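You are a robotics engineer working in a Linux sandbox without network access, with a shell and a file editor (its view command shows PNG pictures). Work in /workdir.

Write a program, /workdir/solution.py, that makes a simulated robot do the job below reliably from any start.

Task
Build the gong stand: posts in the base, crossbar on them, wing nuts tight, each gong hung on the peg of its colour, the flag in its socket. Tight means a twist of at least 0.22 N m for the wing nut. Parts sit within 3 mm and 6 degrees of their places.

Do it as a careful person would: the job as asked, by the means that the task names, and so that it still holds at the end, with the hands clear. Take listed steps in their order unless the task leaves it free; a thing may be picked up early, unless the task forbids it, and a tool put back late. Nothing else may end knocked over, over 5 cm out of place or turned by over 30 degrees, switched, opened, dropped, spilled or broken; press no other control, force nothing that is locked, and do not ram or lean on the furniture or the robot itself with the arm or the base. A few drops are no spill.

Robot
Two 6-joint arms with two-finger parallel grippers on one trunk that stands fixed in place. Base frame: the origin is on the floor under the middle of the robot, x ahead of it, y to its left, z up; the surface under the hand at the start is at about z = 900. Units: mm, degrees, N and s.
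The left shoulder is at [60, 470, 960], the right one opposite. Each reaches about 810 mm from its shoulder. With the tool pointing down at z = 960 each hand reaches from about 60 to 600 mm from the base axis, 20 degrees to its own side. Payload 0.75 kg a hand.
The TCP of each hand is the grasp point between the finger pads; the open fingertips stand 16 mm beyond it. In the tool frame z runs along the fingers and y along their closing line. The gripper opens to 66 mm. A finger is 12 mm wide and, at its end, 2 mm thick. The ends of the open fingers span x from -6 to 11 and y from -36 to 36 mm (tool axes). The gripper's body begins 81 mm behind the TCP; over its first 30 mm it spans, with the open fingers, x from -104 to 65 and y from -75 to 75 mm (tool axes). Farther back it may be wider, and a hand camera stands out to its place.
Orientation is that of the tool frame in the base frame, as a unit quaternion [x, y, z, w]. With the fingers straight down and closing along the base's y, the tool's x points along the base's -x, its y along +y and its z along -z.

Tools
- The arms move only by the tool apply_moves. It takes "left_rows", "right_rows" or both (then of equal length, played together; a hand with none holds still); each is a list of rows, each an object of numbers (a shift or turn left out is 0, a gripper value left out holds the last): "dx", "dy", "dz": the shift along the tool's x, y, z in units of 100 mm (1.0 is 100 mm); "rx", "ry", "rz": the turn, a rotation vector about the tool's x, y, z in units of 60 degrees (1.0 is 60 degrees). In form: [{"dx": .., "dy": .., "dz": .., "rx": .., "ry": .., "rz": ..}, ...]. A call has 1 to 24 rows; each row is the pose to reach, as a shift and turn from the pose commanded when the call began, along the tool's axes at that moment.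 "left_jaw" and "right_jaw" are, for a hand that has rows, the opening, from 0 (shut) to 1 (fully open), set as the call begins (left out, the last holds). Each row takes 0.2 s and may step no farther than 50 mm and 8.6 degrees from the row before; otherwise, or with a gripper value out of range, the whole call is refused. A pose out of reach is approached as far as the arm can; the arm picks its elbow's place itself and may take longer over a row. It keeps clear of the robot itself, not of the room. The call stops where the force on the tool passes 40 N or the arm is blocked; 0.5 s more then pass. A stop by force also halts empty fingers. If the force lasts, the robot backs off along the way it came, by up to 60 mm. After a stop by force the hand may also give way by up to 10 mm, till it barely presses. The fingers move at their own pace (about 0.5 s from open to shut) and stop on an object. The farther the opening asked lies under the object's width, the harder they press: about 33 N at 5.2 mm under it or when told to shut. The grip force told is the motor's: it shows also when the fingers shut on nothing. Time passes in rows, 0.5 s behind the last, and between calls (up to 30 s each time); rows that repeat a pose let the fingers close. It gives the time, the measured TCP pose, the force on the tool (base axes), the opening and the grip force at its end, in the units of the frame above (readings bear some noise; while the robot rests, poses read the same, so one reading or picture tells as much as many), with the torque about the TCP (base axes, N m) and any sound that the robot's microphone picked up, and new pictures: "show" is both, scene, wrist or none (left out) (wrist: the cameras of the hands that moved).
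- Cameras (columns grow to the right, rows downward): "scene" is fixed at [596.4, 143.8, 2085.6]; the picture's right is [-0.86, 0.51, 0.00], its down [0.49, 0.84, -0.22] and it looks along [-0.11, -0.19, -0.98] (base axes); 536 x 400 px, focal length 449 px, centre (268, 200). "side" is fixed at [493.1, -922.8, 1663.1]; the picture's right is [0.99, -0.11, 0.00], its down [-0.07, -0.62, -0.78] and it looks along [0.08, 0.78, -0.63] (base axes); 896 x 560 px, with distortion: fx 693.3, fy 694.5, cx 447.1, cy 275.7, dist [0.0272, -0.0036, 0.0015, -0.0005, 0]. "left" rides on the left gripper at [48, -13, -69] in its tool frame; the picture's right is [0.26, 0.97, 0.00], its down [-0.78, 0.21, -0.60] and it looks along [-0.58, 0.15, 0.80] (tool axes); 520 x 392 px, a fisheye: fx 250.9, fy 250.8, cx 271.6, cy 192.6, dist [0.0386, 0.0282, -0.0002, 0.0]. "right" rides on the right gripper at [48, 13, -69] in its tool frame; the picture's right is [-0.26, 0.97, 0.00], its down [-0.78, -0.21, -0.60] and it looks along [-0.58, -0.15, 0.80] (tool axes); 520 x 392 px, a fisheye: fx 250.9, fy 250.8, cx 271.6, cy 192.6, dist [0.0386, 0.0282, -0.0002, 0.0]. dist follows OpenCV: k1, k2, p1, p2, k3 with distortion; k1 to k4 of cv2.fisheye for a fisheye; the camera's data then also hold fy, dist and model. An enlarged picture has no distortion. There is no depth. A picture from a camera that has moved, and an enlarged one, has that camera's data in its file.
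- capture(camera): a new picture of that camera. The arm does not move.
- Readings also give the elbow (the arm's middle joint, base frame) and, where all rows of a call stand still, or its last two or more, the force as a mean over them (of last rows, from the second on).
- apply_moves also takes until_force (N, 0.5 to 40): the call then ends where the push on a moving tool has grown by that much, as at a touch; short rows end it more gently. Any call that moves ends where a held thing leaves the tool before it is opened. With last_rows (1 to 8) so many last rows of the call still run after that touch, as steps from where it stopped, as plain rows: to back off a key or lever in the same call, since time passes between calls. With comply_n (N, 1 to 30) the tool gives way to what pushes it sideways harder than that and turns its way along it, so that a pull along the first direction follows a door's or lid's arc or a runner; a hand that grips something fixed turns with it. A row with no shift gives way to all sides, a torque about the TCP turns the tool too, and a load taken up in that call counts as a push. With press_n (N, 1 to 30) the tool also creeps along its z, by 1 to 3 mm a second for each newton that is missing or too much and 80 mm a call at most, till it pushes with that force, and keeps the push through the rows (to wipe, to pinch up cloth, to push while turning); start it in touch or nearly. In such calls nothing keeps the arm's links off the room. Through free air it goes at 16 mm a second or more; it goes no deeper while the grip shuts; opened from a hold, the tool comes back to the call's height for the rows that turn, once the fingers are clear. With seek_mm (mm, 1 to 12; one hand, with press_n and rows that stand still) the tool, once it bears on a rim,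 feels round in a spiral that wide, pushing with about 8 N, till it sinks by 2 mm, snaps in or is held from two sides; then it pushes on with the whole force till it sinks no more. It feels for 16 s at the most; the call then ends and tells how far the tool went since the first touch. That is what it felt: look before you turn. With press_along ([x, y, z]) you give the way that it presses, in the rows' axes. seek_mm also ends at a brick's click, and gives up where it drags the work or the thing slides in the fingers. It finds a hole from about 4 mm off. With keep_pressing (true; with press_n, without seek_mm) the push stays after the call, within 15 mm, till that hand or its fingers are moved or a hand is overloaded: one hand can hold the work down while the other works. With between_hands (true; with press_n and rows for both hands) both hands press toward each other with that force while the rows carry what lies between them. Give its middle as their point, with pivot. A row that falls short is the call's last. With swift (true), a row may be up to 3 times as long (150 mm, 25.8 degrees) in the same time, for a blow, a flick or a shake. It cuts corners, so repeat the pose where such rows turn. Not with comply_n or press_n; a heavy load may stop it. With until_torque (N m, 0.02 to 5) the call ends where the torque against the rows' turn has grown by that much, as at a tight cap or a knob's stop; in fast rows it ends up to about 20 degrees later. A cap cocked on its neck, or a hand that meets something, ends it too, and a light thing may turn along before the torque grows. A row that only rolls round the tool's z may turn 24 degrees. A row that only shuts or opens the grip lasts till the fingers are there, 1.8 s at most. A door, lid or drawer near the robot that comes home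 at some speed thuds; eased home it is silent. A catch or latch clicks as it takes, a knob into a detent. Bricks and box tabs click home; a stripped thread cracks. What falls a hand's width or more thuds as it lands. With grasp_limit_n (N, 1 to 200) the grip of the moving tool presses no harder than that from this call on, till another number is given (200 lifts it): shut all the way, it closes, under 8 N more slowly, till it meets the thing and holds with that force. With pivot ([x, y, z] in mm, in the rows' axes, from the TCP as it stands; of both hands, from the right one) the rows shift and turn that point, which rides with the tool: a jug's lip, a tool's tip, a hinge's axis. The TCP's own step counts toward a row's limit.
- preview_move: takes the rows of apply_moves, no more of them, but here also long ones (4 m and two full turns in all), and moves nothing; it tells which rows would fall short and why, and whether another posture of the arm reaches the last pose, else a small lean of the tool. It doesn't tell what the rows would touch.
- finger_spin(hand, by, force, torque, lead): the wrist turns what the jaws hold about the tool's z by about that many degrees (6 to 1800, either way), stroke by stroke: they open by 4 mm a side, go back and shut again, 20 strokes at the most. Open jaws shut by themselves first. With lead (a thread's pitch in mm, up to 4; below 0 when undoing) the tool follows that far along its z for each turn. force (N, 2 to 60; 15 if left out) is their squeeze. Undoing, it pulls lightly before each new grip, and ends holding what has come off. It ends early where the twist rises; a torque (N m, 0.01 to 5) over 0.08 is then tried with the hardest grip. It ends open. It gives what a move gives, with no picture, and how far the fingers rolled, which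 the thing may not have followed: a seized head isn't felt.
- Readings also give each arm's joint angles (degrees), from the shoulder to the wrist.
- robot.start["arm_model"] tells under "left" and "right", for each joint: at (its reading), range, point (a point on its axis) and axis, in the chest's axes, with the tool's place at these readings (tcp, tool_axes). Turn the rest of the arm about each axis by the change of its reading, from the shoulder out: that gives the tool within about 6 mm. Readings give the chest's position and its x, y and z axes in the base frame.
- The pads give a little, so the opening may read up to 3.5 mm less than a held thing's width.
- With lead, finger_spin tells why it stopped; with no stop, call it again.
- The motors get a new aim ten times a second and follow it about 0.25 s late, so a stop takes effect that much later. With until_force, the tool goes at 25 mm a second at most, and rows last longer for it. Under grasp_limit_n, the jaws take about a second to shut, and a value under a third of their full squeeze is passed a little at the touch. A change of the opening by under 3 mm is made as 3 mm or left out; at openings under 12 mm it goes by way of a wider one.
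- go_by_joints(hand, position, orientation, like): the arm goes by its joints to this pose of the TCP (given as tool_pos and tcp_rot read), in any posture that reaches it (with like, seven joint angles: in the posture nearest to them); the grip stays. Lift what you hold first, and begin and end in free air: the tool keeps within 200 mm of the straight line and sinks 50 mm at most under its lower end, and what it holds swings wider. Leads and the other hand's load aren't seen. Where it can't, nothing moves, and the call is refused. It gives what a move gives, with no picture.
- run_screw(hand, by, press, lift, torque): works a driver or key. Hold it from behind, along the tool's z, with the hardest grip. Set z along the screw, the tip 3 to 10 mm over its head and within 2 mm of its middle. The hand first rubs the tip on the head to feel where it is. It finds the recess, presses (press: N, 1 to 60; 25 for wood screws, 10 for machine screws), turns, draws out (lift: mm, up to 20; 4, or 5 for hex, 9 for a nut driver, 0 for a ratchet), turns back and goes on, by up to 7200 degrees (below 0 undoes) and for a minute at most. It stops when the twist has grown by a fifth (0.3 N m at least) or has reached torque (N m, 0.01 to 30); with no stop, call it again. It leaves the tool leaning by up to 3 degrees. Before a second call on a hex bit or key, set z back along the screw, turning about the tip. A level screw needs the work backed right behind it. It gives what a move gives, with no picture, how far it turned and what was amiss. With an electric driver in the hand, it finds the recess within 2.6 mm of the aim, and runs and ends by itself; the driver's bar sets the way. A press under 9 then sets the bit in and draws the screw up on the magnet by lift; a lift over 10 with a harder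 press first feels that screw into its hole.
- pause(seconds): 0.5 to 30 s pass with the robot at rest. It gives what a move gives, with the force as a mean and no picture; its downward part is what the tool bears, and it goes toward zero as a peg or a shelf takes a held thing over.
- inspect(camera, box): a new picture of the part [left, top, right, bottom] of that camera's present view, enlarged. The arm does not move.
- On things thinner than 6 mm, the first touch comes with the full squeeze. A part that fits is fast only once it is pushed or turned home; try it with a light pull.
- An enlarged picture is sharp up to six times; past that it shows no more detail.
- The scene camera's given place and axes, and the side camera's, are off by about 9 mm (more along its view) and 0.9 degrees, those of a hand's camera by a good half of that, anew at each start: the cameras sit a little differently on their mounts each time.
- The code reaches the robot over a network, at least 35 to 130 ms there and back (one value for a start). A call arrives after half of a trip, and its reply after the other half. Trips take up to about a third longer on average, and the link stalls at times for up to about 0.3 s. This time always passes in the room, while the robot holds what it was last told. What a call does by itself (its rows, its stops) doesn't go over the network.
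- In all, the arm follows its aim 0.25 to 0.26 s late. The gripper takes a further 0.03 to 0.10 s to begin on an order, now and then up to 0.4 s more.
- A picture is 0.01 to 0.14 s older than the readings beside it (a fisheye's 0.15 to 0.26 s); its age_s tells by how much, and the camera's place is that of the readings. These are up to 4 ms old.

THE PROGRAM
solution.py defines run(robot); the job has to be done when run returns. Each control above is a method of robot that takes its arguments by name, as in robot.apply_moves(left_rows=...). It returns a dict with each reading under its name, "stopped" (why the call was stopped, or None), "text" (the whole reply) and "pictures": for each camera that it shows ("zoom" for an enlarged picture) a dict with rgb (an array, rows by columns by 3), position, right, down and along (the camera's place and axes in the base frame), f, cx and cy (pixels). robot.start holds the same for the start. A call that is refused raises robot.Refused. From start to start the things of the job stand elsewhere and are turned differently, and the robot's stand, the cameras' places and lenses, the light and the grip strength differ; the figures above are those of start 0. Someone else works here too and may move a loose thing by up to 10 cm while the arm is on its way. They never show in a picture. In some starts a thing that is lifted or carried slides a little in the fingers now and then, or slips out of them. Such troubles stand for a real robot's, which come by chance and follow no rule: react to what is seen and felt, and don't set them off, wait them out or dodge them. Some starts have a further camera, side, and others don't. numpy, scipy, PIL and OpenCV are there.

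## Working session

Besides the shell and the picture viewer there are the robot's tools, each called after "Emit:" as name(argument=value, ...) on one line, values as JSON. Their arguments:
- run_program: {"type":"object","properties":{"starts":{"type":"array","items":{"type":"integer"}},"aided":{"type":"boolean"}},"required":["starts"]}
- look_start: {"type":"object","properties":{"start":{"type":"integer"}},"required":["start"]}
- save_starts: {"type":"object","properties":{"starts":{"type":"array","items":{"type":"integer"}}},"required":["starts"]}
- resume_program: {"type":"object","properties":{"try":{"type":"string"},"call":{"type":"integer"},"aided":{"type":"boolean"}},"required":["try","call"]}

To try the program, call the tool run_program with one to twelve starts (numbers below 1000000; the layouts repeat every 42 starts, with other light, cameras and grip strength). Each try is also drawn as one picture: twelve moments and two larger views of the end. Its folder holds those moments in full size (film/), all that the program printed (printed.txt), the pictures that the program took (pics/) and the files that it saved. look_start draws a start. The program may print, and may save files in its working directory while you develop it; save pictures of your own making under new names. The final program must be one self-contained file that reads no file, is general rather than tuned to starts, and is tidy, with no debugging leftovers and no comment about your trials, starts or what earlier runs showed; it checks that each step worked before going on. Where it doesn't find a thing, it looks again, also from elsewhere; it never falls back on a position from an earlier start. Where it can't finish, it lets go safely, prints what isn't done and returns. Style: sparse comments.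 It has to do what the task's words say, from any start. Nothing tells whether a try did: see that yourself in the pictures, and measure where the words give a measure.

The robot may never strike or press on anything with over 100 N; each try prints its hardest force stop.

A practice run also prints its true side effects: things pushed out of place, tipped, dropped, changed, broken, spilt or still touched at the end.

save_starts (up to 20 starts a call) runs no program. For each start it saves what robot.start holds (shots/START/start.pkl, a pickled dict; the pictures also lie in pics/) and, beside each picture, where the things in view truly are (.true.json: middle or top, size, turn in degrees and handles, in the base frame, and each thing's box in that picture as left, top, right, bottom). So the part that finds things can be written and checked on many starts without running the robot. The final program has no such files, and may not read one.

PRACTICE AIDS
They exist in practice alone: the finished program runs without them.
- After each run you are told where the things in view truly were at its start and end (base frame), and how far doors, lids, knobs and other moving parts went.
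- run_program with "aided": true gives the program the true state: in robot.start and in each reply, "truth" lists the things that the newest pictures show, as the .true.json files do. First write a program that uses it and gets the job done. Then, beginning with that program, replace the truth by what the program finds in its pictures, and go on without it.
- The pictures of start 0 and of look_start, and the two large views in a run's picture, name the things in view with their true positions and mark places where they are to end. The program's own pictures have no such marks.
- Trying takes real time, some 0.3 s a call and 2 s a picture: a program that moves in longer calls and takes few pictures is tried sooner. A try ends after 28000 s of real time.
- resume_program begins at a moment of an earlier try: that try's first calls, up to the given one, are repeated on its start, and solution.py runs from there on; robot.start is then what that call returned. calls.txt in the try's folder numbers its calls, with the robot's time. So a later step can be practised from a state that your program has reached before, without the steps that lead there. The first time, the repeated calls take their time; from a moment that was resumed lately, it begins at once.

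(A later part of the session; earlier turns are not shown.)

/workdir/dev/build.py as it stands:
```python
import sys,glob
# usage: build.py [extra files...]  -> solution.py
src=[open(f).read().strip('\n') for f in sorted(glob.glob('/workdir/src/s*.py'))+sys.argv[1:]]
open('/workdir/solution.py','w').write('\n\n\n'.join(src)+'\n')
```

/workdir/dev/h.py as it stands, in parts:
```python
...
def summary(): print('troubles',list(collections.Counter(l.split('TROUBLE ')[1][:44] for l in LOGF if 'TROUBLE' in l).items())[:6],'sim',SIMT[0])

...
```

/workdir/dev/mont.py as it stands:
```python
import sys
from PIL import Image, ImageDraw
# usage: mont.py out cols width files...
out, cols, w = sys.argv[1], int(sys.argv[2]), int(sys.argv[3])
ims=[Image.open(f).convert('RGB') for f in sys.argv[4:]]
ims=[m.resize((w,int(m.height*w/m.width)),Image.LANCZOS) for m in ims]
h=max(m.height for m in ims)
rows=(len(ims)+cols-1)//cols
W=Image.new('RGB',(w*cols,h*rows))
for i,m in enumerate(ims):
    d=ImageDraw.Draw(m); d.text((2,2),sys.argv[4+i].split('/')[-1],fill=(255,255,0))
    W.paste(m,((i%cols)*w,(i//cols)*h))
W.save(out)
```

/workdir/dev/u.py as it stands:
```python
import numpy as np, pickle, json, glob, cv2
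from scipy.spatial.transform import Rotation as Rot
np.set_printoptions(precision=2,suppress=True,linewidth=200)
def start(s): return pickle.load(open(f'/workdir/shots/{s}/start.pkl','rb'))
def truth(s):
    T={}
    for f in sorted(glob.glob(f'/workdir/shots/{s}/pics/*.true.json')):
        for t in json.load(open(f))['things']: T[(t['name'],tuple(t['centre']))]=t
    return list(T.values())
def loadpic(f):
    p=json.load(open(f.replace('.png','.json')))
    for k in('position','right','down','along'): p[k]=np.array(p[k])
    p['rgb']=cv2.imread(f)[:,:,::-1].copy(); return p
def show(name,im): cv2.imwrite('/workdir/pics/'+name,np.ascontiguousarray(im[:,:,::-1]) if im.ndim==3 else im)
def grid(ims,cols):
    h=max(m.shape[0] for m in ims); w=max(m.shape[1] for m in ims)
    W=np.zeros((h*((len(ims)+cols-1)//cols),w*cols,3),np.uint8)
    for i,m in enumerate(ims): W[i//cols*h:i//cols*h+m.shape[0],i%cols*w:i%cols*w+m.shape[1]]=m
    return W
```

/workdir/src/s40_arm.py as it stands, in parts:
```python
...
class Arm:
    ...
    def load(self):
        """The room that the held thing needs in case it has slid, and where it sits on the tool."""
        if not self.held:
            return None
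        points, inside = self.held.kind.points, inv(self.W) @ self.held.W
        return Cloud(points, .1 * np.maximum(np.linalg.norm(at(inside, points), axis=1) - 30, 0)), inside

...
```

```bash
cd /workdir; md5sum solution.py; wc -l runs/047_start36/calls.txt; sed -n 1,5p runs/047_start36/calls.txt | cut -c1-250; grep -niE "left the|thud|stopped|slip" runs/047_start36/calls.txt | cut -c1-220 | head -20; ls runs/047_start36/pics | wc -l; ls runs/047_start36 | head
```

```text
4cacb4ab7062e7c4603273bf4a0221eb  solution.py
1130 runs/047_start36/calls.txt
1 2.0 s go_by_joints
2 2.9 s go_by_joints
3 6.6 s apply_moves
4 10.2 s apply_moves
5 10.2 s capture
1022
calls.txt
film
film.png
pics
printed.txt
solution.py
```

View /workdir/runs/047_start36/film.png

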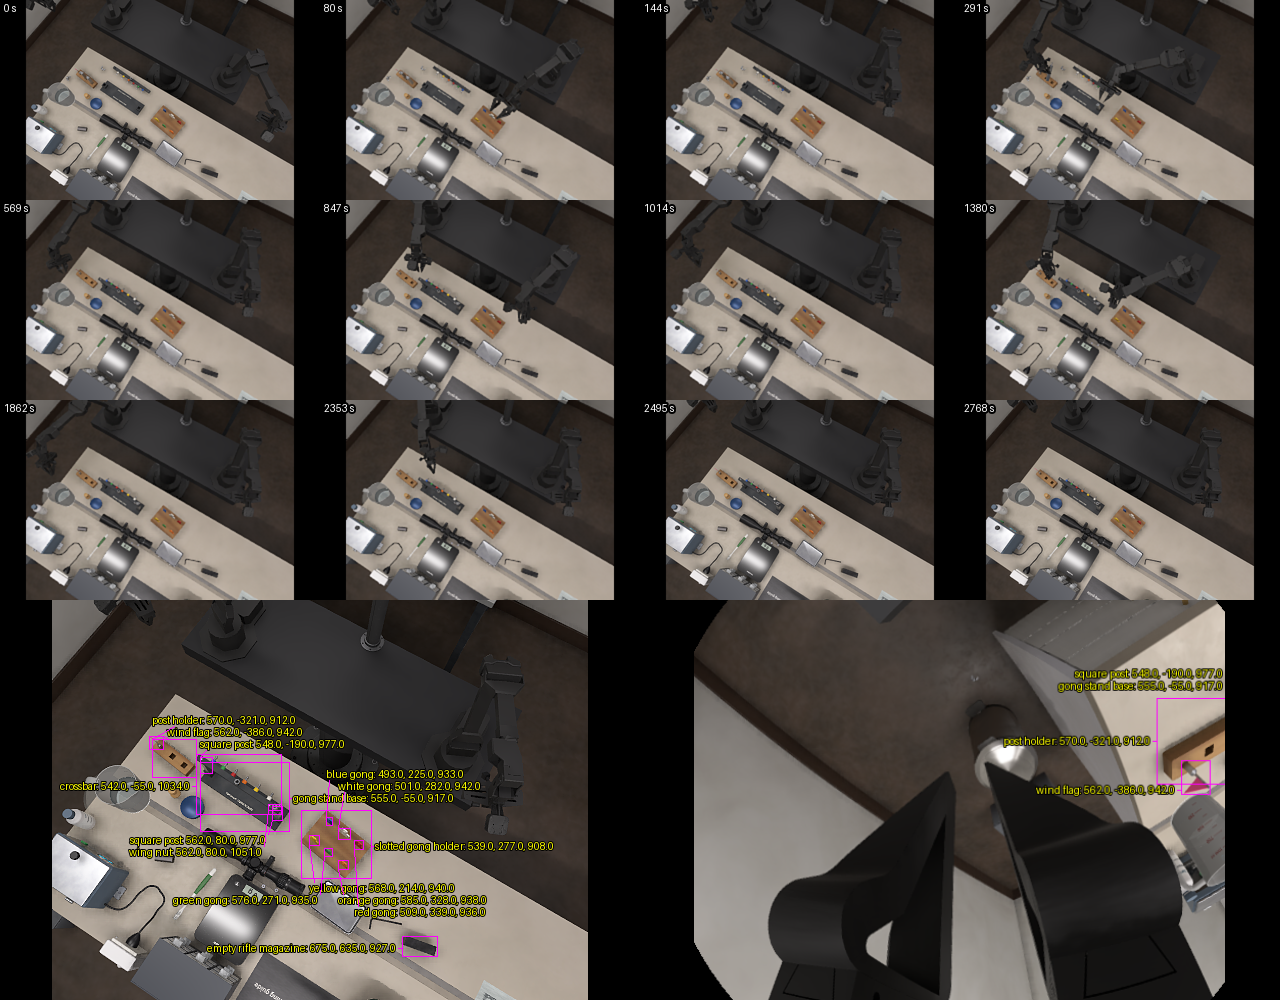

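```bash
cd /workdir/runs/047_start36; awk '$2>440 && $2<640 {printf "%s:%d:%s ", $1, $2, substr($4,1,3) ($5?"*"$5:"")}' calls.txt; echo; ls pics | grep png | sed -n '150,156p'; cat pics/$(ls pics | grep json | sed -n 150p) | cut -c1-600
```

```text
256:441:app 257:441:ins 258:441:ins 259:442:ins 260:442:ins 261:443:ins 262:449:app 263:454:app 264:454:ins 265:455:app 266:456:app 267:456:ins 268:458:app 269:460:app 270:462:app 271:462:ins 272:470:app 273:472:go_ 274:477:app 275:485:app 276:490:app 277:495:app 278:497:app 279:497:ins 280:502:app 281:502:ins 282:502:ins 283:504:app 284:505:app 285:505:ins 286:505:ins 287:507:app 288:508:app 289:509:app 290:510:app 291:511:app 292:512:app 293:513:app 294:514:app 295:514:app 296:516:app 297:516:ins 298:516:ins 299:518:app 300:519:app 301:520:app 302:522:app 303:522:ins 304:522:ins 305:538:app 306:544:app 307:549:app 308:553:app 309:554:app 310:554:ins 311:556:app 312:557:app 313:558:app 314:559:app 315:560:app 316:561:app 317:564:app 318:565:app 319:569:app 320:574:app 321:574:cap 322:575:ins 323:575:ins 324:575:ins 325:575:ins 326:575:ins 327:576:ins 328:576:ins 329:576:ins 330:576:ins 331:576:ins 332:577:ins 333:577:ins 334:577:ins 335:582:app 336:582:ins 337:588:app 338:588:app 339:588:ins 340:596:app 341:596:ins 342:602:app 343:603:app 344:603:ins 345:613:app 346:613:ins 347:618:app 348:618:ins 349:625:app 350:625:ins 351:630:app 352:630:ins 353:639:app 354:639:cap 
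163_zoom.png
168_zoom.png
170_zoom.png
178_zoom.png
183_zoom.png
188_zoom.png
189_zoom.png
{"position": [503.6, -226.2, 996.8], "right": [-0.3176, -0.1144, -0.9413], "down": [-0.9022, -0.2693, 0.3371], "along": [-0.292, 0.9563, -0.0178], "f": 978.8, "cx": 201.8, "cy": 754.0, "age_s": 0.181}
```

```bash
cd /workdir/runs/047_start36/pics; export PYTHONPATH=.:$PYTHONPATH; ls | grep png | awk -F_ '$1+0>=296 && $1+0<=360' | tr '\n' ' '; echo; cat 310_zoom.json; echo; python3 ../../../dev/mont.py /tmp/m.jpg 3 460 $(ls | grep png | awk -F_ '$1+0>=303 && $1+0<=323' | head -6) && echo ok
```

```text
296_zoom.png 297_zoom.png 298_zoom.png 299_zoom.png 303_zoom.png 306_zoom.png 310_zoom.png 319_zoom.png 321_zoom.png 322_zoom.png 326_zoom.png 327_zoom.png 338_zoom.png 339_zoom.png 344_zoom.png 345_zoom.png 352_zoom.png 
{"position": [393.5, -246.1, 1003.4], "right": [0.5158, 0.8549, 0.0547], "down": [0.4854, -0.3443, 0.8036], "along": [0.7059, -0.388, -0.5926], "f": 846.1, "cx": 267.0, "cy": 262.0, "age_s": 0.158}
ok
```

```bash
cd /workdir/runs/047_start36; export PYTHONPATH=.:$PYTHONPATH; python3 - <<'E'
import json,glob,os
L=[l.split() for l in open('calls.txt')]
P=sorted(glob.glob('pics/*.png'),key=lambda p:int(os.path.basename(p).split('_')[0]))
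pc=[l for l in L if l[3] in('inspect','capture')]
print(len(P),len(pc),P[:6])
off=len(P)-len(pc)
for l,p in zip(pc,P[off:]):
    if 296<=int(l[0])<=324:
        j=json.load(open(p[:-4]+'.json')) if os.path.exists(p[:-4]+'.json') else {}
        print(l[0],l[1],p,j.get('position'),j.get('along'))
E
```

```text
511 507 ['pics/000_scene.png', 'pics/000_left.png', 'pics/000_right.png', 'pics/000_side.png', 'pics/006_scene.png', 'pics/007_zoom.png']
297 516.4 pics/338_zoom.png [511.4, 39.4, 1121.7] [0.4926, 0.4399, -0.7509]
298 516.8 pics/339_zoom.png [471.4, 326.9, 1116.5] [0.7136, -0.4865, -0.504]
303 522.5 pics/344_zoom.png [474.1, 17.6, 1131.9] [0.5156, 0.4547, -0.7262]
304 522.9 pics/345_zoom.png [471.6, 326.6, 1116.5] [0.7136, -0.4869, -0.5037]
310 554.7 pics/352_zoom.png [631.3, -378.1, 1016.9] [-0.1106, -0.4314, -0.8954]
321 574.8 pics/364_scene.png [777.9, 338.4, 2259.3] [-0.2323, -0.1385, -0.9627]
322 575.0 pics/365_zoom.png [777.9, 338.4, 2259.3] [-0.2323, -0.1385, -0.9627]
323 575.2 pics/366_zoom.png [777.9, 338.4, 2259.3] [-0.2323, -0.1385, -0.9627]
324 575.4 pics/367_zoom.png [777.9, 338.4, 2259.3] [-0.2323, -0.1385, -0.9627]
```

```bash
cd /workdir/runs/047_start36/pics; export PYTHONPATH=.:$PYTHONPATH; python3 ../../../dev/mont.py /tmp/m.jpg 2 600 352_zoom.png 364_scene.png 000_side.png 006_scene.png && echo ok
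```

```text
ok
```

View /tmp/m.jpg

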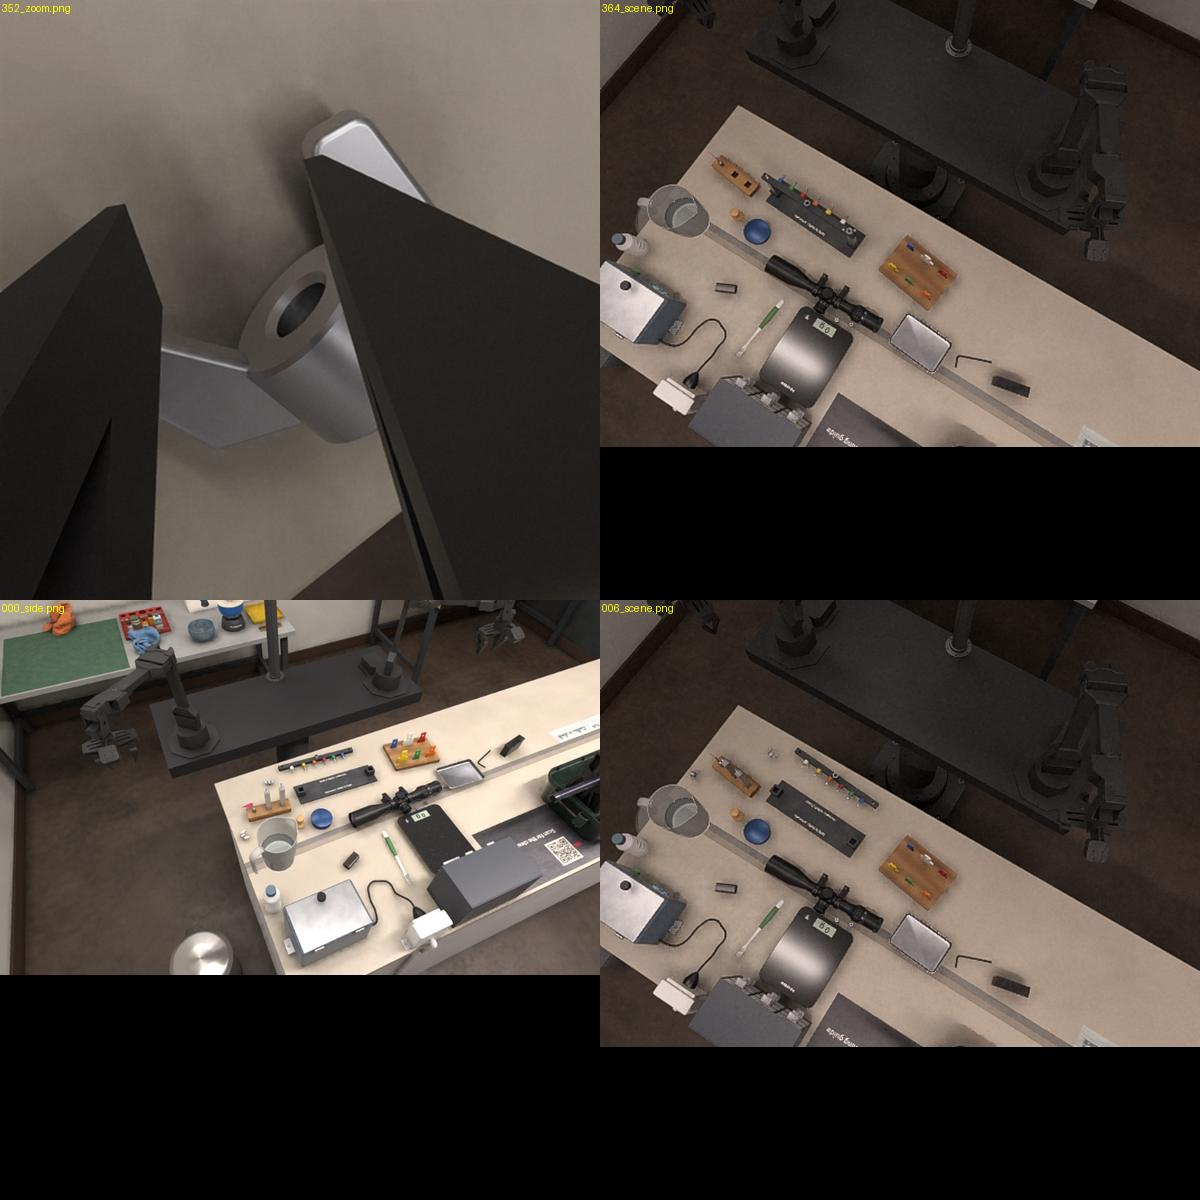

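Emit:
save_starts(starts=[36])

```text
shots/36: start.pkl, pics/000_scene.true.json, pics/000_right.true.json, pics/000_left.true.json, pics/000_side.true.json
```

```bash
cd /workdir; cat src/s55_survey.py; cat dev/off.py
```

```text
# ---------------------------------------------------------------- finding things from above

AREA = (150, 820), (-660, 600)


def top_view(world, camera):
    """The bench from straight above at a pixel to the millimetre, pieced together from enlarged pictures."""
    (x0, x1), (y0, y1) = AREA
    whole = world.picture(camera)
    x, y = np.meshgrid(np.arange(x0, x1), np.arange(y1, y0, -1))
    ground = np.dstack([x, y, np.full(x.shape, world.table)])
    uv = whole.pixels(ground)
    coarse, known = whole.sample(uv), whole.inside(uv, 0)
    total, weights = .01 * coarse, np.full(x.shape + (1,), .01, np.float32)
    size = np.array([whole.width, whole.height])
    tile = size * np.clip(whole.scale(ground.mean((0, 1))) * .85, 1 / 6, 1)
    low, high = uv[known].min(0), uv[known].max(0)
    corners = [np.linspace(a, max(a, b - t), int((b - a) / (.93 * t)) + 1) for a, b, t in zip(low, high, tile)]
    for corner in itertools.product(*corners) if camera == "scene" else ():
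        corner = np.minimum(corner, size - tile - 1)
        if ((uv > corner) & (uv < corner + tile)).all(-1)[:, 50:-70].sum() < 2000:
            continue
        reply = world.robot.inspect(camera=camera, box=np.r_[corner, corner + tile].round(1).tolist())
        view = View(reply["pictures"]["zoom"], whole.T)
        spot = view.pixels(ground)
        weight = np.clip(np.minimum(spot, (view.width, view.height) - spot - 1).min(-1), 0, 30)[..., None]
        fine, shown = view.sample(spot, view.rgb.astype(np.float32)), weight[..., 0] > 0
        total += weight * fine * np.median((coarse[shown] + 1) / (fine[shown] + 1), 0)
        weights += weight
    eye = whole.T[:3, 3]
    return View(dict(rgb=np.clip(total / weights, 1, 255) * known[..., None], f=eye[2] - world.table, position=eye,
                     cx=eye[0] - x0 + .5, cy=y1 - eye[1] + .5, right=X, down=-Y, along=-Z))


def disc(width):
    return cv2.getStructuringElement(cv2.MORPH_ELLIPSE, (width, width))


def painted(size, hulls):
    mask = np.zeros(size, np.uint8)
    for uv in hulls:
        cv2.fillConvexPoly(mask, cv2.convexHull(np.clip(uv, -5000, 5000).round().astype(np.int32)), 1)
    return mask


def tinted(image, colours):
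    """How much nearer each pixel's hue is to one of the colours than to any other, or to wood."""
    hues, own = unit(image + 4), np.isin(COLOURS + ("wood",), colours)
    gaps = np.array([np.linalg.norm(hues - hue, axis=2) for hue in unit([*TINTS, WOOD])], np.float32)
    return np.clip(.5 + (gaps[~own].min(0) - gaps[own].min(0)) / .12, 0, 1)


def strips(mask, step=8):
    """Rectangles (left, right, top, bottom) that cover a mask, closely on its left side."""
    found = []
    for top in range(0, len(mask), step):
        ends = np.flatnonzero(np.diff(np.r_[0, mask[top:top + step].any(0), 0]))
        for left, right in ends.reshape(-1, 2):
            rows = top + np.flatnonzero(mask[top:top + step, left:right].any(1))
            old = next((r for r in found if r[3] == rows[0] and abs(r[4] - left) < 3 and abs(r[1] - right) < 40), None)
            if old:
                old[:4] = min(old[0], left), max(old[1], right), old[2], rows[-1] + 1
            else:
                found.append([left, right, rows[0], rows[-1] + 1, left])
    return [r[:4] for r in found]


class Survey:
    """What stands out from the bench's own colour in a view from above."""

    def __init__(self, world, camera="scene"):
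        self.world, self.camera, self.picture = world, camera, top_view(world, camera)
        self.mount, self.screens = inv(world.cameras[camera].W) @ self.picture.T, world.screens(camera)
        image = self.picture.image + 1
        steep = np.linalg.norm([cv2.Sobel(np.log(image + 20), cv2.CV_32F, *d, scale=1 / 8) for d in ((1, 0), (0, 1))],
                               axis=0).max(2)
        grey = image.mean(2)
        plain = (cv2.blur(steep, (7, 7)) < .008) & (grey > .75 * np.percentile(grey[grey > 1.5], 90))
        v, u = np.indices(grey.shape, np.float32) / 500
        terms = np.dstack([u ** i * v ** j for i in range(3) for j in range(3 - i)])
        ratio = image / np.median(image[plain], 0)
        for slack in (.15, .1, .06):
            bare = plain & (np.abs(ratio - 1).max(2) < slack)
            few = bare[::5, ::5]
            ratio = image / np.maximum(terms @ np.linalg.lstsq(terms[::5, ::5][few], image[::5, ::5][few], None)[0], 30)
        self.ratio, self.steep, level = ratio, steep, ratio.mean(2)
        bare = cv2.morphologyEx(bare.astype(np.uint8), cv2.MORPH_OPEN, np.ones((21, 21)))
        self.bench = painted(grey.shape, [np.argwhere(bare)[:, ::-1]]) if bare.any() else bare
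        self.paints = {"odd": self.oddness(ratio), "dark": (.65 - ratio.max(2)) / .15,
                       "wood": (ratio[..., 0] - ratio[..., 2]) / level / .2 - 1}
        self.fresh = self.change(world.first) if world.first and camera == "scene" else 1

    def change(self, earlier):
        """Counts in full what has changed since an earlier survey, and the rest in part."""
        ahead = self.view.T[:3, 3] + 1000 * self.view.rays()
        old = earlier.view.sample(earlier.view.pixels(ahead), earlier.ratio.astype(np.float32))
        step = np.abs(cv2.blur(np.log((self.ratio + .2) / (old + .2)), (5, 5))).max(2)
        return np.clip(cv2.morphologyEx(step, cv2.MORPH_CLOSE, disc(11)) / .12, .35, 1)

    def oddness(self, ratio):
        level = ratio.mean(2)
        return np.max([np.abs(level - 1) / .2 - .9, np.ptp(ratio, axis=2) / level / .07 - .7, self.steep / .03 - .5], 0)

    @property
    def view(self):
        self.picture.T = self.world.cameras[self.camera].W @ self.mount
        return self.picture

    def ground(self, uv, height=0.0):
        """The spot on the bench under what a pixel shows at that height."""
        view, table = self.view, self.world.table
        eye, ray = view.T[:3, 3], view.T[:3, :3] @ np.r_[(uv - view.centre) / view.focal, 1]
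        return np.r_[(eye + ray * (table + height - eye[2]) / ray[2])[:2], table]

    def covered(self, placed):
        return painted(self.bench.shape, [self.view.pixels(at(T, hull)) for shape, T in placed for hull in shape.hulls])

    def likeness(self, thing, others, unknown=.25, narrowest=11):
        """How much each pixel looks like the thing, on the bench or on the base or a holder."""
        world = self.world
        like = np.where(cv2.dilate(self.covered(others), disc(5)) >= self.bench, unknown, self.paints[thing.kind.paint])
        for low in (world.base, world.gong_holder, world.post_holder) if thing.grips else ():
            plate, *raised = (self.view.pixels(at(low.W, hull)) for hull in low.kind.shape.hulls)
            above = painted(like.shape, raised) | self.covered([row for row in others if row[0] is not low.kind.shape])
            top = cv2.erode(painted(like.shape, [plate]), disc(9)) > cv2.dilate(above, disc(5))
            if low.found and top.any():
                odd = self.oddness(self.ratio / np.median(self.ratio[top], 0)).astype(np.float32) - .5
                like[top] = np.minimum(cv2.morphologyEx(odd, cv2.MORPH_OPEN, disc(narrowest)), .8)[top]
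        return (np.clip(like, 0, 1) * self.fresh).astype(np.float32)

    def clues(self, thing, last, tried):
        """Where something new of the thing's colour and shape shows, and where it fell; the likeliest first."""
        world, kind = self.world, thing.kind
        hue = np.maximum(tinted(100 * self.ratio, kind.colours), .4 * (self.camera == "scene"))
        like = cv2.morphologyEx(self.likeness(thing, self.screens, 0, 3) ** 2 * hue, cv2.MORPH_OPEN, np.ones((3, 3)))
        mass = cv2.GaussianBlur(like, (0, 0), 4) + cv2.GaussianBlur(like, (0, 0), 12)
        worth = np.minimum(mass, .7) + cv2.dilate(cv2.morphologyEx(like, cv2.MORPH_OPEN, disc(13)), disc(17))
        spots = [(-.2, world.landing(last + 10 * Z, np.r_[last[:2], world.table], 12))]
        blobs, pixels = cv2.connectedComponents(np.uint8(mass > .2))[1], np.indices(like.shape)[::-1]
        for v, u in np.argwhere((mass >= cv2.dilate(mass, disc(int(kind.size) | 1))) & (mass > .2)):
            blob = (blobs == blobs[v, u]) & (np.hypot(pixels[0] - u, pixels[1] - v) < .7 * kind.size)
            uv = np.average(pixels[:, blob], 1, like[blob] ** 2 + 1e-6)
            spot = world.landing(self.ground(uv, 170) + 170 * Z, self.ground(uv), 12)
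            spots.append((norm((spot - last)[:2]) / 800 + .3 * world.cluttered(spot) - worth[v, u] / 2, spot))
        clues = []
        for rank, spot in sorted(spots, key=COST):
            if len(clues) < 8 and rank < .2 and self.view.inside(self.view.pixels(spot), 10) and all(
                    norm(spot - old) > 22 for old in tried + [clue.spot for _, clue in clues]):
                clue = Clue(self.view, kind, spot, self.screens)
                clues.append((rank - clue.promise(), clue))
        return [clue for _, clue in sorted(clues, key=COST)]

    def patches(self, thing, others, last):
        """Spots where the thing's silhouette matches, the likeliest first, each with the resting poses that do so."""
        kind = thing.kind
        cell, step = int(np.clip(kind.size / 60, 2, 4)), int(np.clip(900 / kind.size, 3, 15))
        like = cv2.resize(self.likeness(thing, others), None, fx=1 / cell, fy=1 / cell, interpolation=cv2.INTER_AREA)
        poses, half = [pose(R=rot(Z, a)) @ rest for rest in kind.rests for a in range(0, 360, step)], kind.size / 2 + 16
        scores = []
        for T in poses:
            body = painted(2 * [2 * int(half / cell) + 1],
                           [at(T, hull)[:, :2] * (1, -1) / cell + int(half / cell) for hull in kind.shape.hulls])
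            rim = cv2.dilate(body, disc(2 * (13 // cell) + 1)) - cv2.dilate(body, disc(2 * (4 // cell) + 1))
            score = cv2.filter2D(like, -1, body / body.sum() - rim / rim.sum(), borderType=cv2.BORDER_REPLICATE)
            scores.append(score.astype(np.float16))
        scores = np.array(scores)
        best, found = scores.max(0).astype(np.float32), []
        for v, u in np.argwhere((best >= cv2.dilate(best, disc(19))) & (best > max(.2, .4 * best.max()))):
            near = scores[:, max(v - 2, 0):v + 3, max(u - 2, 0):u + 3].reshape(len(poses), -1).max(1)
            spot = self.ground((np.array([u, v]) + .5) * cell - .5, 6)
            far = 0 if last is None else norm((spot - last)[:2])
            rows = [(near[k], shifted(poses[k], spot)) for k in np.argsort(-near)[:int(3000 / kind.size) + 10]]
            found.append((far / 1500 + .15 * self.world.cluttered(spot) - best[v, u], rows))
        return [rows for _, rows in sorted(found, key=COST)[:int(1000 / kind.size) + 1]], step

    def guesses(self, thing, body, others, last):
        """Poses of the thing with the quality of their edges' fit, the best first."""
        (patches, step), kind, found = self.patches(thing, others, last), thing.kind, []
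        shifts = box_points(*2 * [range(-10, 11, 2)], [0], [0], [0], [-step / 3, 0, step / 3])
        props = self.world.props()
        twins = [self.view.pixels(other.centre) for other in self.world.things if other.found and other.kind is kind]
        for rows in patches:
            if found and max(map(COST, found)) > .55:
                break
            eye, spot = self.view.T[:3, 3], at(rows[0][1], kind.centre)
            around = spot + box_points(*2 * [np.linspace(-.5, .5, 9) * (kind.size + 30)], [0])
            screens = [(shape, T) for shape, T in others if shape.hides(at(inv(T), eye), at(inv(T), around), 5).any()]
            marked = []
            for score, W in rows:
                pivot = at(W, kind.centre)
                if kind.grips:
                    raised = [shifted(W, up * (eye - pivot) / (eye - pivot)[2]) for up in (0, 8, 16, 24)]
                    W = raised[np.argmax(kind.cloud.gaps(raised, props) > -3.5)]
                line = Outline(self.view, [(shape, W @ T) for shape, T in body], screens, pivot)
                if line.weight.sum() > 14:
                    marks = line.scores(shifts, 2)
                    marked.append((-marks.max() - score / 3, twist(shifts[marks.argmax()], pivot) @ W))
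            distinct = []
            for _, W in sorted(marked, key=COST):
                if len(distinct) < 3 and all(np.abs(untwist(W @ inv(V), V[:3, 3])).max() > 12 for V in distinct):
                    distinct.append(W)
            for W in distinct:
                pivot, tilt = at(W, kind.centre), 6 if kind.grips else 1
                fit = Fit(self.view, [(shape, W @ T) for shape, T in body],
                          np.diag([3, 3, 6, tilt, tilt, 4]) ** 2, pivot, screens)
                W = twist(fit.d, pivot) @ W
                overlap = max(-2 - kind.cloud.gaps(W, props)[0], 0)
                if all(norm(self.view.pixels(at(W, kind.centre)) - twin) > 13 for twin in twins):
                    found.append((fit.quality - 1.5 / max(fit.support, 1) - overlap / 10, W))
        return sorted(found, key=COST, reverse=True)

    def find(self, thing, last=None):
        """Looks for a thing with all that rides on it, and believes it where a closer picture agrees."""
        world, before = self.world, thing.W
        riders = [other for other in world.things if other.found and other.rides_on(thing) and other is not thing]
        body = [(other.kind.shape, inv(before) @ other.W) for other in [thing] + riders]
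        for other in [thing] + riders:
            other.found = False
        guesses = self.guesses(thing, body, world.screens(self.camera), last)
        for rider in riders:
            rider.found = True
        for W in [W for quality, W in guesses[:4] if quality >= .3]:
            centre, tilt = at(W, thing.kind.centre), 10 if thing.grips else 1
            if not thing.grips and W[:3, 0] @ before[:3, 0] < 0:
                W = W @ pose(R=rot(Z, 180))
            thing.put(W, (2, 2, 6, tilt, tilt, 2), world.cameras[self.camera], pose(centre))
            thing.attach(None)
            world.lay(thing)
            if world.look(self.camera, [thing], slacks=[(1, 1)])[0]:
                thing.found = True
                return True
        thing.T, thing.parent = before, None
        return False

    def match_colours(self, patches):
        """The colour of each of six patches, given as solids, no colour twice."""
        seen = [self.ratio[painted(self.bench.shape, [self.view.pixels(points)]) > 0] for points in patches]
        hues = unit(TINTS)
        misses = [np.percentile(np.linalg.norm(unit(pixels)[:, None] - hues, axis=2), 20, axis=0) for pixels in seen]
        return [COLOURS[k] for k in linear_sum_assignment(np.square(misses))[1]]

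    def outline(self):
        rim = cv2.convexHull(cv2.findNonZero(self.bench))[:, 0]
        return half_spaces(np.array([self.ground(uv)[:2] for uv in rim]))

    def clutter(self):
        """Boxes round all else on the bench, in storeys that stay within its silhouette; what is broad may be tall."""
        world, view = self.world, self.view
        own, bench = cv2.dilate(self.covered(world.screens(self.camera)), disc(25)), cv2.erode(self.bench, disc(9))
        odd = ((self.paints["odd"] > .6) & (own == 0) & (bench > 0)).astype(np.uint8)
        odd = cv2.morphologyEx(cv2.morphologyEx(odd, cv2.MORPH_CLOSE, disc(9)), cv2.MORPH_OPEN, disc(5))
        broad, maybe = cv2.dilate(cv2.morphologyEx(odd, cv2.MORPH_OPEN, disc(91)), disc(9)), odd | own | 1 - bench
        boxes, floors = [], (0, 25, 62, 110, 170)
        for low, high in zip(floors, floors[1:]):
            zoom = view.focal[0] / (view.focal[0] - low)
            lift = np.c_[zoom * np.eye(2), (1 - zoom) * view.centre]
            odd = odd & cv2.warpAffine(maybe, lift, odd.shape[::-1], flags=cv2.WARP_INVERSE_MAP, borderValue=1)
            for left, right, top, bottom in strips(odd if high < 100 else cv2.dilate(odd & broad, disc(int(high / 9)))):
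                a, b = self.ground((left, bottom)), self.ground((right, top))
                boxes.append(box((a[0], b[0]), (a[1], b[1]), (world.table, world.table + high)))
        return boxes
import sys; sys.path.insert(0,'/workdir/dev'); exec(open('/workdir/dev/lib.py').read())
import os; os.makedirs('/tmp/off',exist_ok=True); os.chdir('/tmp/off')
exec(open('/workdir/dev/h.py').read())
def ck(run,tag): return restore(None,glob.glob('/workdir/runs/%s*/ck_%s.pkl'%(run,tag))[0])[0]
def log(*a): print(*[np.round(x,2) if isinstance(x,(np.ndarray,float)) else x for x in a])
```

```bash
cd /workdir/dev; export OMP_NUM_THREADS=1 OPENBLAS_NUM_THREADS=1 PYTHONPATH=.:$PYTHONPATH; cat > m2.py <<'E'
_att2=attempt
def attempt(w,step,trouble,afresh):
    k=[s for st in STAGES for s in st].index(step)
    if k>4 or isinstance(trouble,Trouble) and 'nowhere' in str(trouble): raise SystemExit
    return _att2(w,step,trouble,afresh)
_run=run
@guarded
def run(robot):
    try: _run(robot)
    except SystemExit: pass
    summary()
E
cat lib.py | head -40; python3 - <<'E'
import json,glob
for t in json.load(open('/workdir/shots/36/pics/000_scene.true.json')) if isinstance(json.load(open('/workdir/shots/36/pics/000_scene.true.json')),list) else json.load(open('/workdir/shots/36/pics/000_scene.true.json'))['things']:
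    if abs(t['centre'][1]+400)<130: print(t['name'],t['centre'],t['size'],t['yaw'])
E
```

```text
import glob as _g, os as _os
for _f in sorted(_g.glob('/workdir/src/s*.py')):
    exec(compile(open(_f).read(),_f,'exec'))
from u import start, truth, loadpic, show, grid, pickle, json, glob
def draw(view,placed,others=(),k=2,col=(0,255,0),im=None,crop=None):
    im=cv2.resize(view.rgb,None,fx=k,fy=k,interpolation=cv2.INTER_CUBIC) if im is None else im
    o=Outline(view,placed,others,np.zeros(3))
    for p,n,s in zip(o.uv,o.normal,o.sign):
        c=(p+.5)*k-.5; t=n[::-1]*(1,-1)*1.5
        cv2.line(im,tuple(int(x*16) for x in c-t),tuple(int(x*16) for x in c+t),col,1,cv2.LINE_AA,4)
        if s and crop=='sign': cv2.line(im,tuple(int(x*16) for x in c),tuple(int(x*16) for x in c+n*s*4),(255,0,0),1,cv2.LINE_AA,4)
    return im
def rays(v,uv):
    d=(np.asarray(uv,float)-v.centre)/v.focal
    if v.dist is None: p=np.concatenate([d,np.ones_like(d[...,:1])],-1)
    else:
        b=np.linalg.norm(d,axis=-1,keepdims=True); t=b.copy()
        for _ in range(12): t=b/(1+sum(k*t**(2*i+2) for i,k in enumerate(v.dist)))
        p=np.concatenate([d/b*np.sin(t),np.cos(t)],-1)
    return unit(p)@v.T[:3,:3].T
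def tool_of(d,h): return pose(d[h+'_tool_pos'],Rotation.from_quat(d[h+'_tcp_rot']).as_matrix())
square post [570.0, -320.0, 974.0] [16.0, 16.0, 138.0] -97.0
wind flag [563.0, -386.0, 942.0] [42.0, 12.0, 75.0] -97.0
wing nut [629.0, -428.0, 908.0] [36.0, 17.0, 23.0] -172.0
wing nut [455.0, -275.0, 908.0] [36.0, 17.0, 23.0] -107.0
```

```bash
cd /workdir/dev; export PYTHONPATH=.:$PYTHONPATH; python3 build.py h.py m2.py
```

```text
(no output)
```

Emit:
run_program(starts=[36,78,33])

```text
start 36: the program ran to its end; ended at 927 s after 463 calls; force stops 0; side effects: gong nut0 on the floor; picture: runs/049_start36/film.png
truly, at the start (base frame, mm): gong stand base middle [555.0, -55.0, 917.0], turned -93.0 degrees; square post middle [576.0, -270.0, 974.0], turned -97.0 degrees; square post middle [570.0, -320.0, 974.0], turned -97.0 degrees; white gong middle [501.0, 282.0, 942.0], turned -98.0 degrees; yellow gong middle [568.0, 214.0, 940.0], turned -98.0 degrees; orange gong middle [585.0, 328.0, 938.0], turned -98.0 degrees; red gong middle [509.0, 339.0, 936.0], turned -98.0 degrees; green gong middle [576.0, 271.0, 935.0], turned -98.0 degrees; blue gong middle [493.0, 225.0, 933.0], turned -98.0 degrees; crossbar middle [433.0, -72.0, 914.0], turned 85.0 degrees; wind flag middle [563.0, -386.0, 942.0], turned -97.0 degrees; wing nut middle [629.0, -428.0, 908.0], turned -172.0 degrees; wing nut middle [455.0, -275.0, 908.0], turned -107.0 degrees; empty rifle magazine middle [675.0, 635.0, 927.0], turned -78.0 degrees
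truly, at the end (base frame, mm): gong stand base middle [555.0, -55.0, 917.0], turned -93.0 degrees; square post middle [561.0, 80.0, 977.0], turned 87.0 degrees; square post middle [548.0, -190.0, 977.0], turned 177.0 degrees; white gong middle [501.0, 282.0, 942.0], turned -98.0 degrees; yellow gong middle [568.0, 214.0, 940.0], turned -98.0 degrees; orange gong middle [585.0, 328.0, 938.0], turned -98.0 degrees; red gong middle [509.0, 339.0, 936.0], turned -98.0 degrees; green gong middle [576.0, 271.0, 935.0], turned -98.0 degrees; blue gong middle [493.0, 225.0, 933.0], turned -98.0 degrees; crossbar middle [541.0, -54.0, 1034.0], turned -93.0 degrees; wind flag middle [563.0, -386.0, 942.0], turned -97.0 degrees; wing nut middle [597.0, -623.0, 11.0], turned 170.0 degrees; wing nut middle [561.0, 80.0, 1051.0], turned 119.0 degrees; post holder middle [571.0, -320.0, 912.0], turned -97.0 degrees; measuring jug middle [750.0, -365.0, 972.0], turned -70.0 degrees; felt wax dauber middle [665.0, -245.0, 927.0], turned -90.0 degrees
truly, parts that move: top store unit drawer slides from 0 (shut) to 475 (open) mm: 0 at the start, 0 to 0 on the way, 0 at the end
troubles [('Lost the wing nut is not where it was though', 1), ('Trouble the wing nut is nowhere to be seen l', 1)] sim 927.0
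calls 463 real 908

start 78: the program ran to its end; ended at 685 s after 389 calls; force stops 0; side effects: none; picture: runs/049_start78/film.png
truly, at the start (base frame, mm): gong stand base middle [555.0, -55.0, 917.0], turned -93.0 degrees; square post middle [576.0, -270.0, 974.0], turned -97.0 degrees; square post middle [570.0, -320.0, 974.0], turned -97.0 degrees; white gong middle [501.0, 282.0, 942.0], turned -98.0 degrees; yellow gong middle [568.0, 214.0, 940.0], turned -98.0 degrees; orange gong middle [585.0, 328.0, 938.0], turned -98.0 degrees; red gong middle [509.0, 339.0, 936.0], turned -98.0 degrees; green gong middle [576.0, 271.0, 935.0], turned -98.0 degrees; blue gong middle [493.0, 225.0, 933.0], turned -98.0 degrees; crossbar middle [433.0, -72.0, 914.0], turned 85.0 degrees; wind flag middle [563.0, -386.0, 942.0], turned -97.0 degrees; wing nut middle [629.0, -428.0, 908.0], turned -172.0 degrees; wing nut middle [455.0, -275.0, 908.0], turned -107.0 degrees; empty rifle magazine middle [675.0, 635.0, 927.0], turned -78.0 degrees
truly, at the end (base frame, mm): gong stand base middle [555.0, -55.0, 917.0], turned -93.0 degrees; square post middle [562.0, 80.0, 977.0], turned 87.0 degrees; square post middle [548.0, -190.0, 977.0], turned 177.0 degrees; white gong middle [501.0, 282.0, 942.0], turned -98.0 degrees; yellow gong middle [568.0, 214.0, 940.0], turned -98.0 degrees; orange gong middle [585.0, 328.0, 938.0], turned -98.0 degrees; red gong middle [509.0, 339.0, 936.0], turned -98.0 degrees; green gong middle [576.0, 271.0, 935.0], turned -98.0 degrees; blue gong middle [493.0, 225.0, 933.0], turned -98.0 degrees; crossbar middle [541.0, -54.0, 1034.0], turned -93.0 degrees; wind flag middle [563.0, -386.0, 942.0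], turned -97.0 degrees; wing nut middle [548.0, -189.0, 1051.0], turned 148.0 degrees; wing nut middle [562.0, 79.0, 1051.0], turned 118.0 degrees; post holder middle [570.0, -320.0, 912.0], turned -97.0 degrees; felt wax dauber middle [665.0, -245.0, 927.0], turned -90.0 degrees; wax tin lid middle [675.0, -170.0, 919.0], turned -90.0 degrees
truly, parts that move: top store unit drawer slides from 0 (shut) to 475 (open) mm: 0 at the start, 0 to 0 on the way, 0 at the end
troubles [('Slipped the wing nut slipped from the right ', 1)] sim 684.3
calls 389 real 667

start 33: the program ran to its end; ended at 545 s after 315 calls; force stops 0; side effects: none; picture: runs/049_start33/film.png
truly, at the start (base frame, mm): gong stand base middle [521.0, -83.0, 917.0], turned -89.0 degrees; square post middle [443.0, -348.0, 974.0], turned -82.0 degrees; square post middle [450.0, -398.0, 974.0], turned -82.0 degrees; white gong middle [405.0, 186.0, 942.0], turned -82.0 degrees; yellow gong middle [489.0, 139.0, 940.0], turned -82.0 degrees; orange gong middle [472.0, 254.0, 938.0], turned -82.0 degrees; red gong middle [397.0, 243.0, 936.0], turned -82.0 degrees; green gong middle [480.0, 197.0, 935.0], turned -82.0 degrees; blue gong middle [414.0, 129.0, 933.0], turned -82.0 degrees; crossbar middle [383.0, -90.0, 914.0], turned -87.0 degrees; wind flag middle [458.0, -464.0, 942.0], turned -82.0 degrees; wing nut middle [371.0, -317.0, 908.0], turned 17.0 degrees; wing nut middle [558.0, -423.0, 908.0], turned 179.0 degrees; post holder middle [450.0, -398.0, 912.0], turned -82.0 degrees; empty rifle magazine middle [625.0, 585.0, 927.0], turned -78.0 degrees; wax tin lid middle [625.0, -220.0, 919.0], turned -90.0 degrees
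truly, at the end (base frame, mm): gong stand base middle [521.0, -83.0, 917.0], turned -89.0 degrees; square post middle [519.0, 52.0, 977.0], turned 1.0 degrees; square post middle [524.0, -219.0, 977.0], turned -89.0 degrees; white gong middle [405.0, 186.0, 942.0], turned -82.0 degrees; yellow gong middle [489.0, 139.0, 940.0], turned -82.0 degrees; orange gong middle [472.0, 254.0, 938.0], turned -82.0 degrees; red gong middle [397.0, 243.0, 936.0], turned -82.0 degrees; green gong middle [480.0, 197.0, 935.0], turned -82.0 degrees; blue gong middle [414.0, 129.0, 933.0], turned -82.0 degrees; crossbar middle [508.0, -84.0, 1034.0], turned -89.0 degrees; wind flag middle [458.0, -463.0, 942.0], turned -83.0 degrees; wing nut middle [518.0, 52.0, 1051.0], turned 107.0 degrees; wing nut middle [524.0, -219.0, 1051.0], turned -178.0 degrees; felt wax dauber middle [615.0, -295.0, 927.0], turned -90.0 degrees; wax tin lid middle [625.0, -220.0, 919.0], turned -90.0 degrees; paste wax tin middle [625.0, -220.0, 910.0], turned -90.0 degrees
truly, parts that move: top store unit drawer slides from 0 (shut) to 475 (open) mm: 0 at the start, 0 to 0 on the way, 0 at the end
troubles [] sim 544.7
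calls 315 real 550
```

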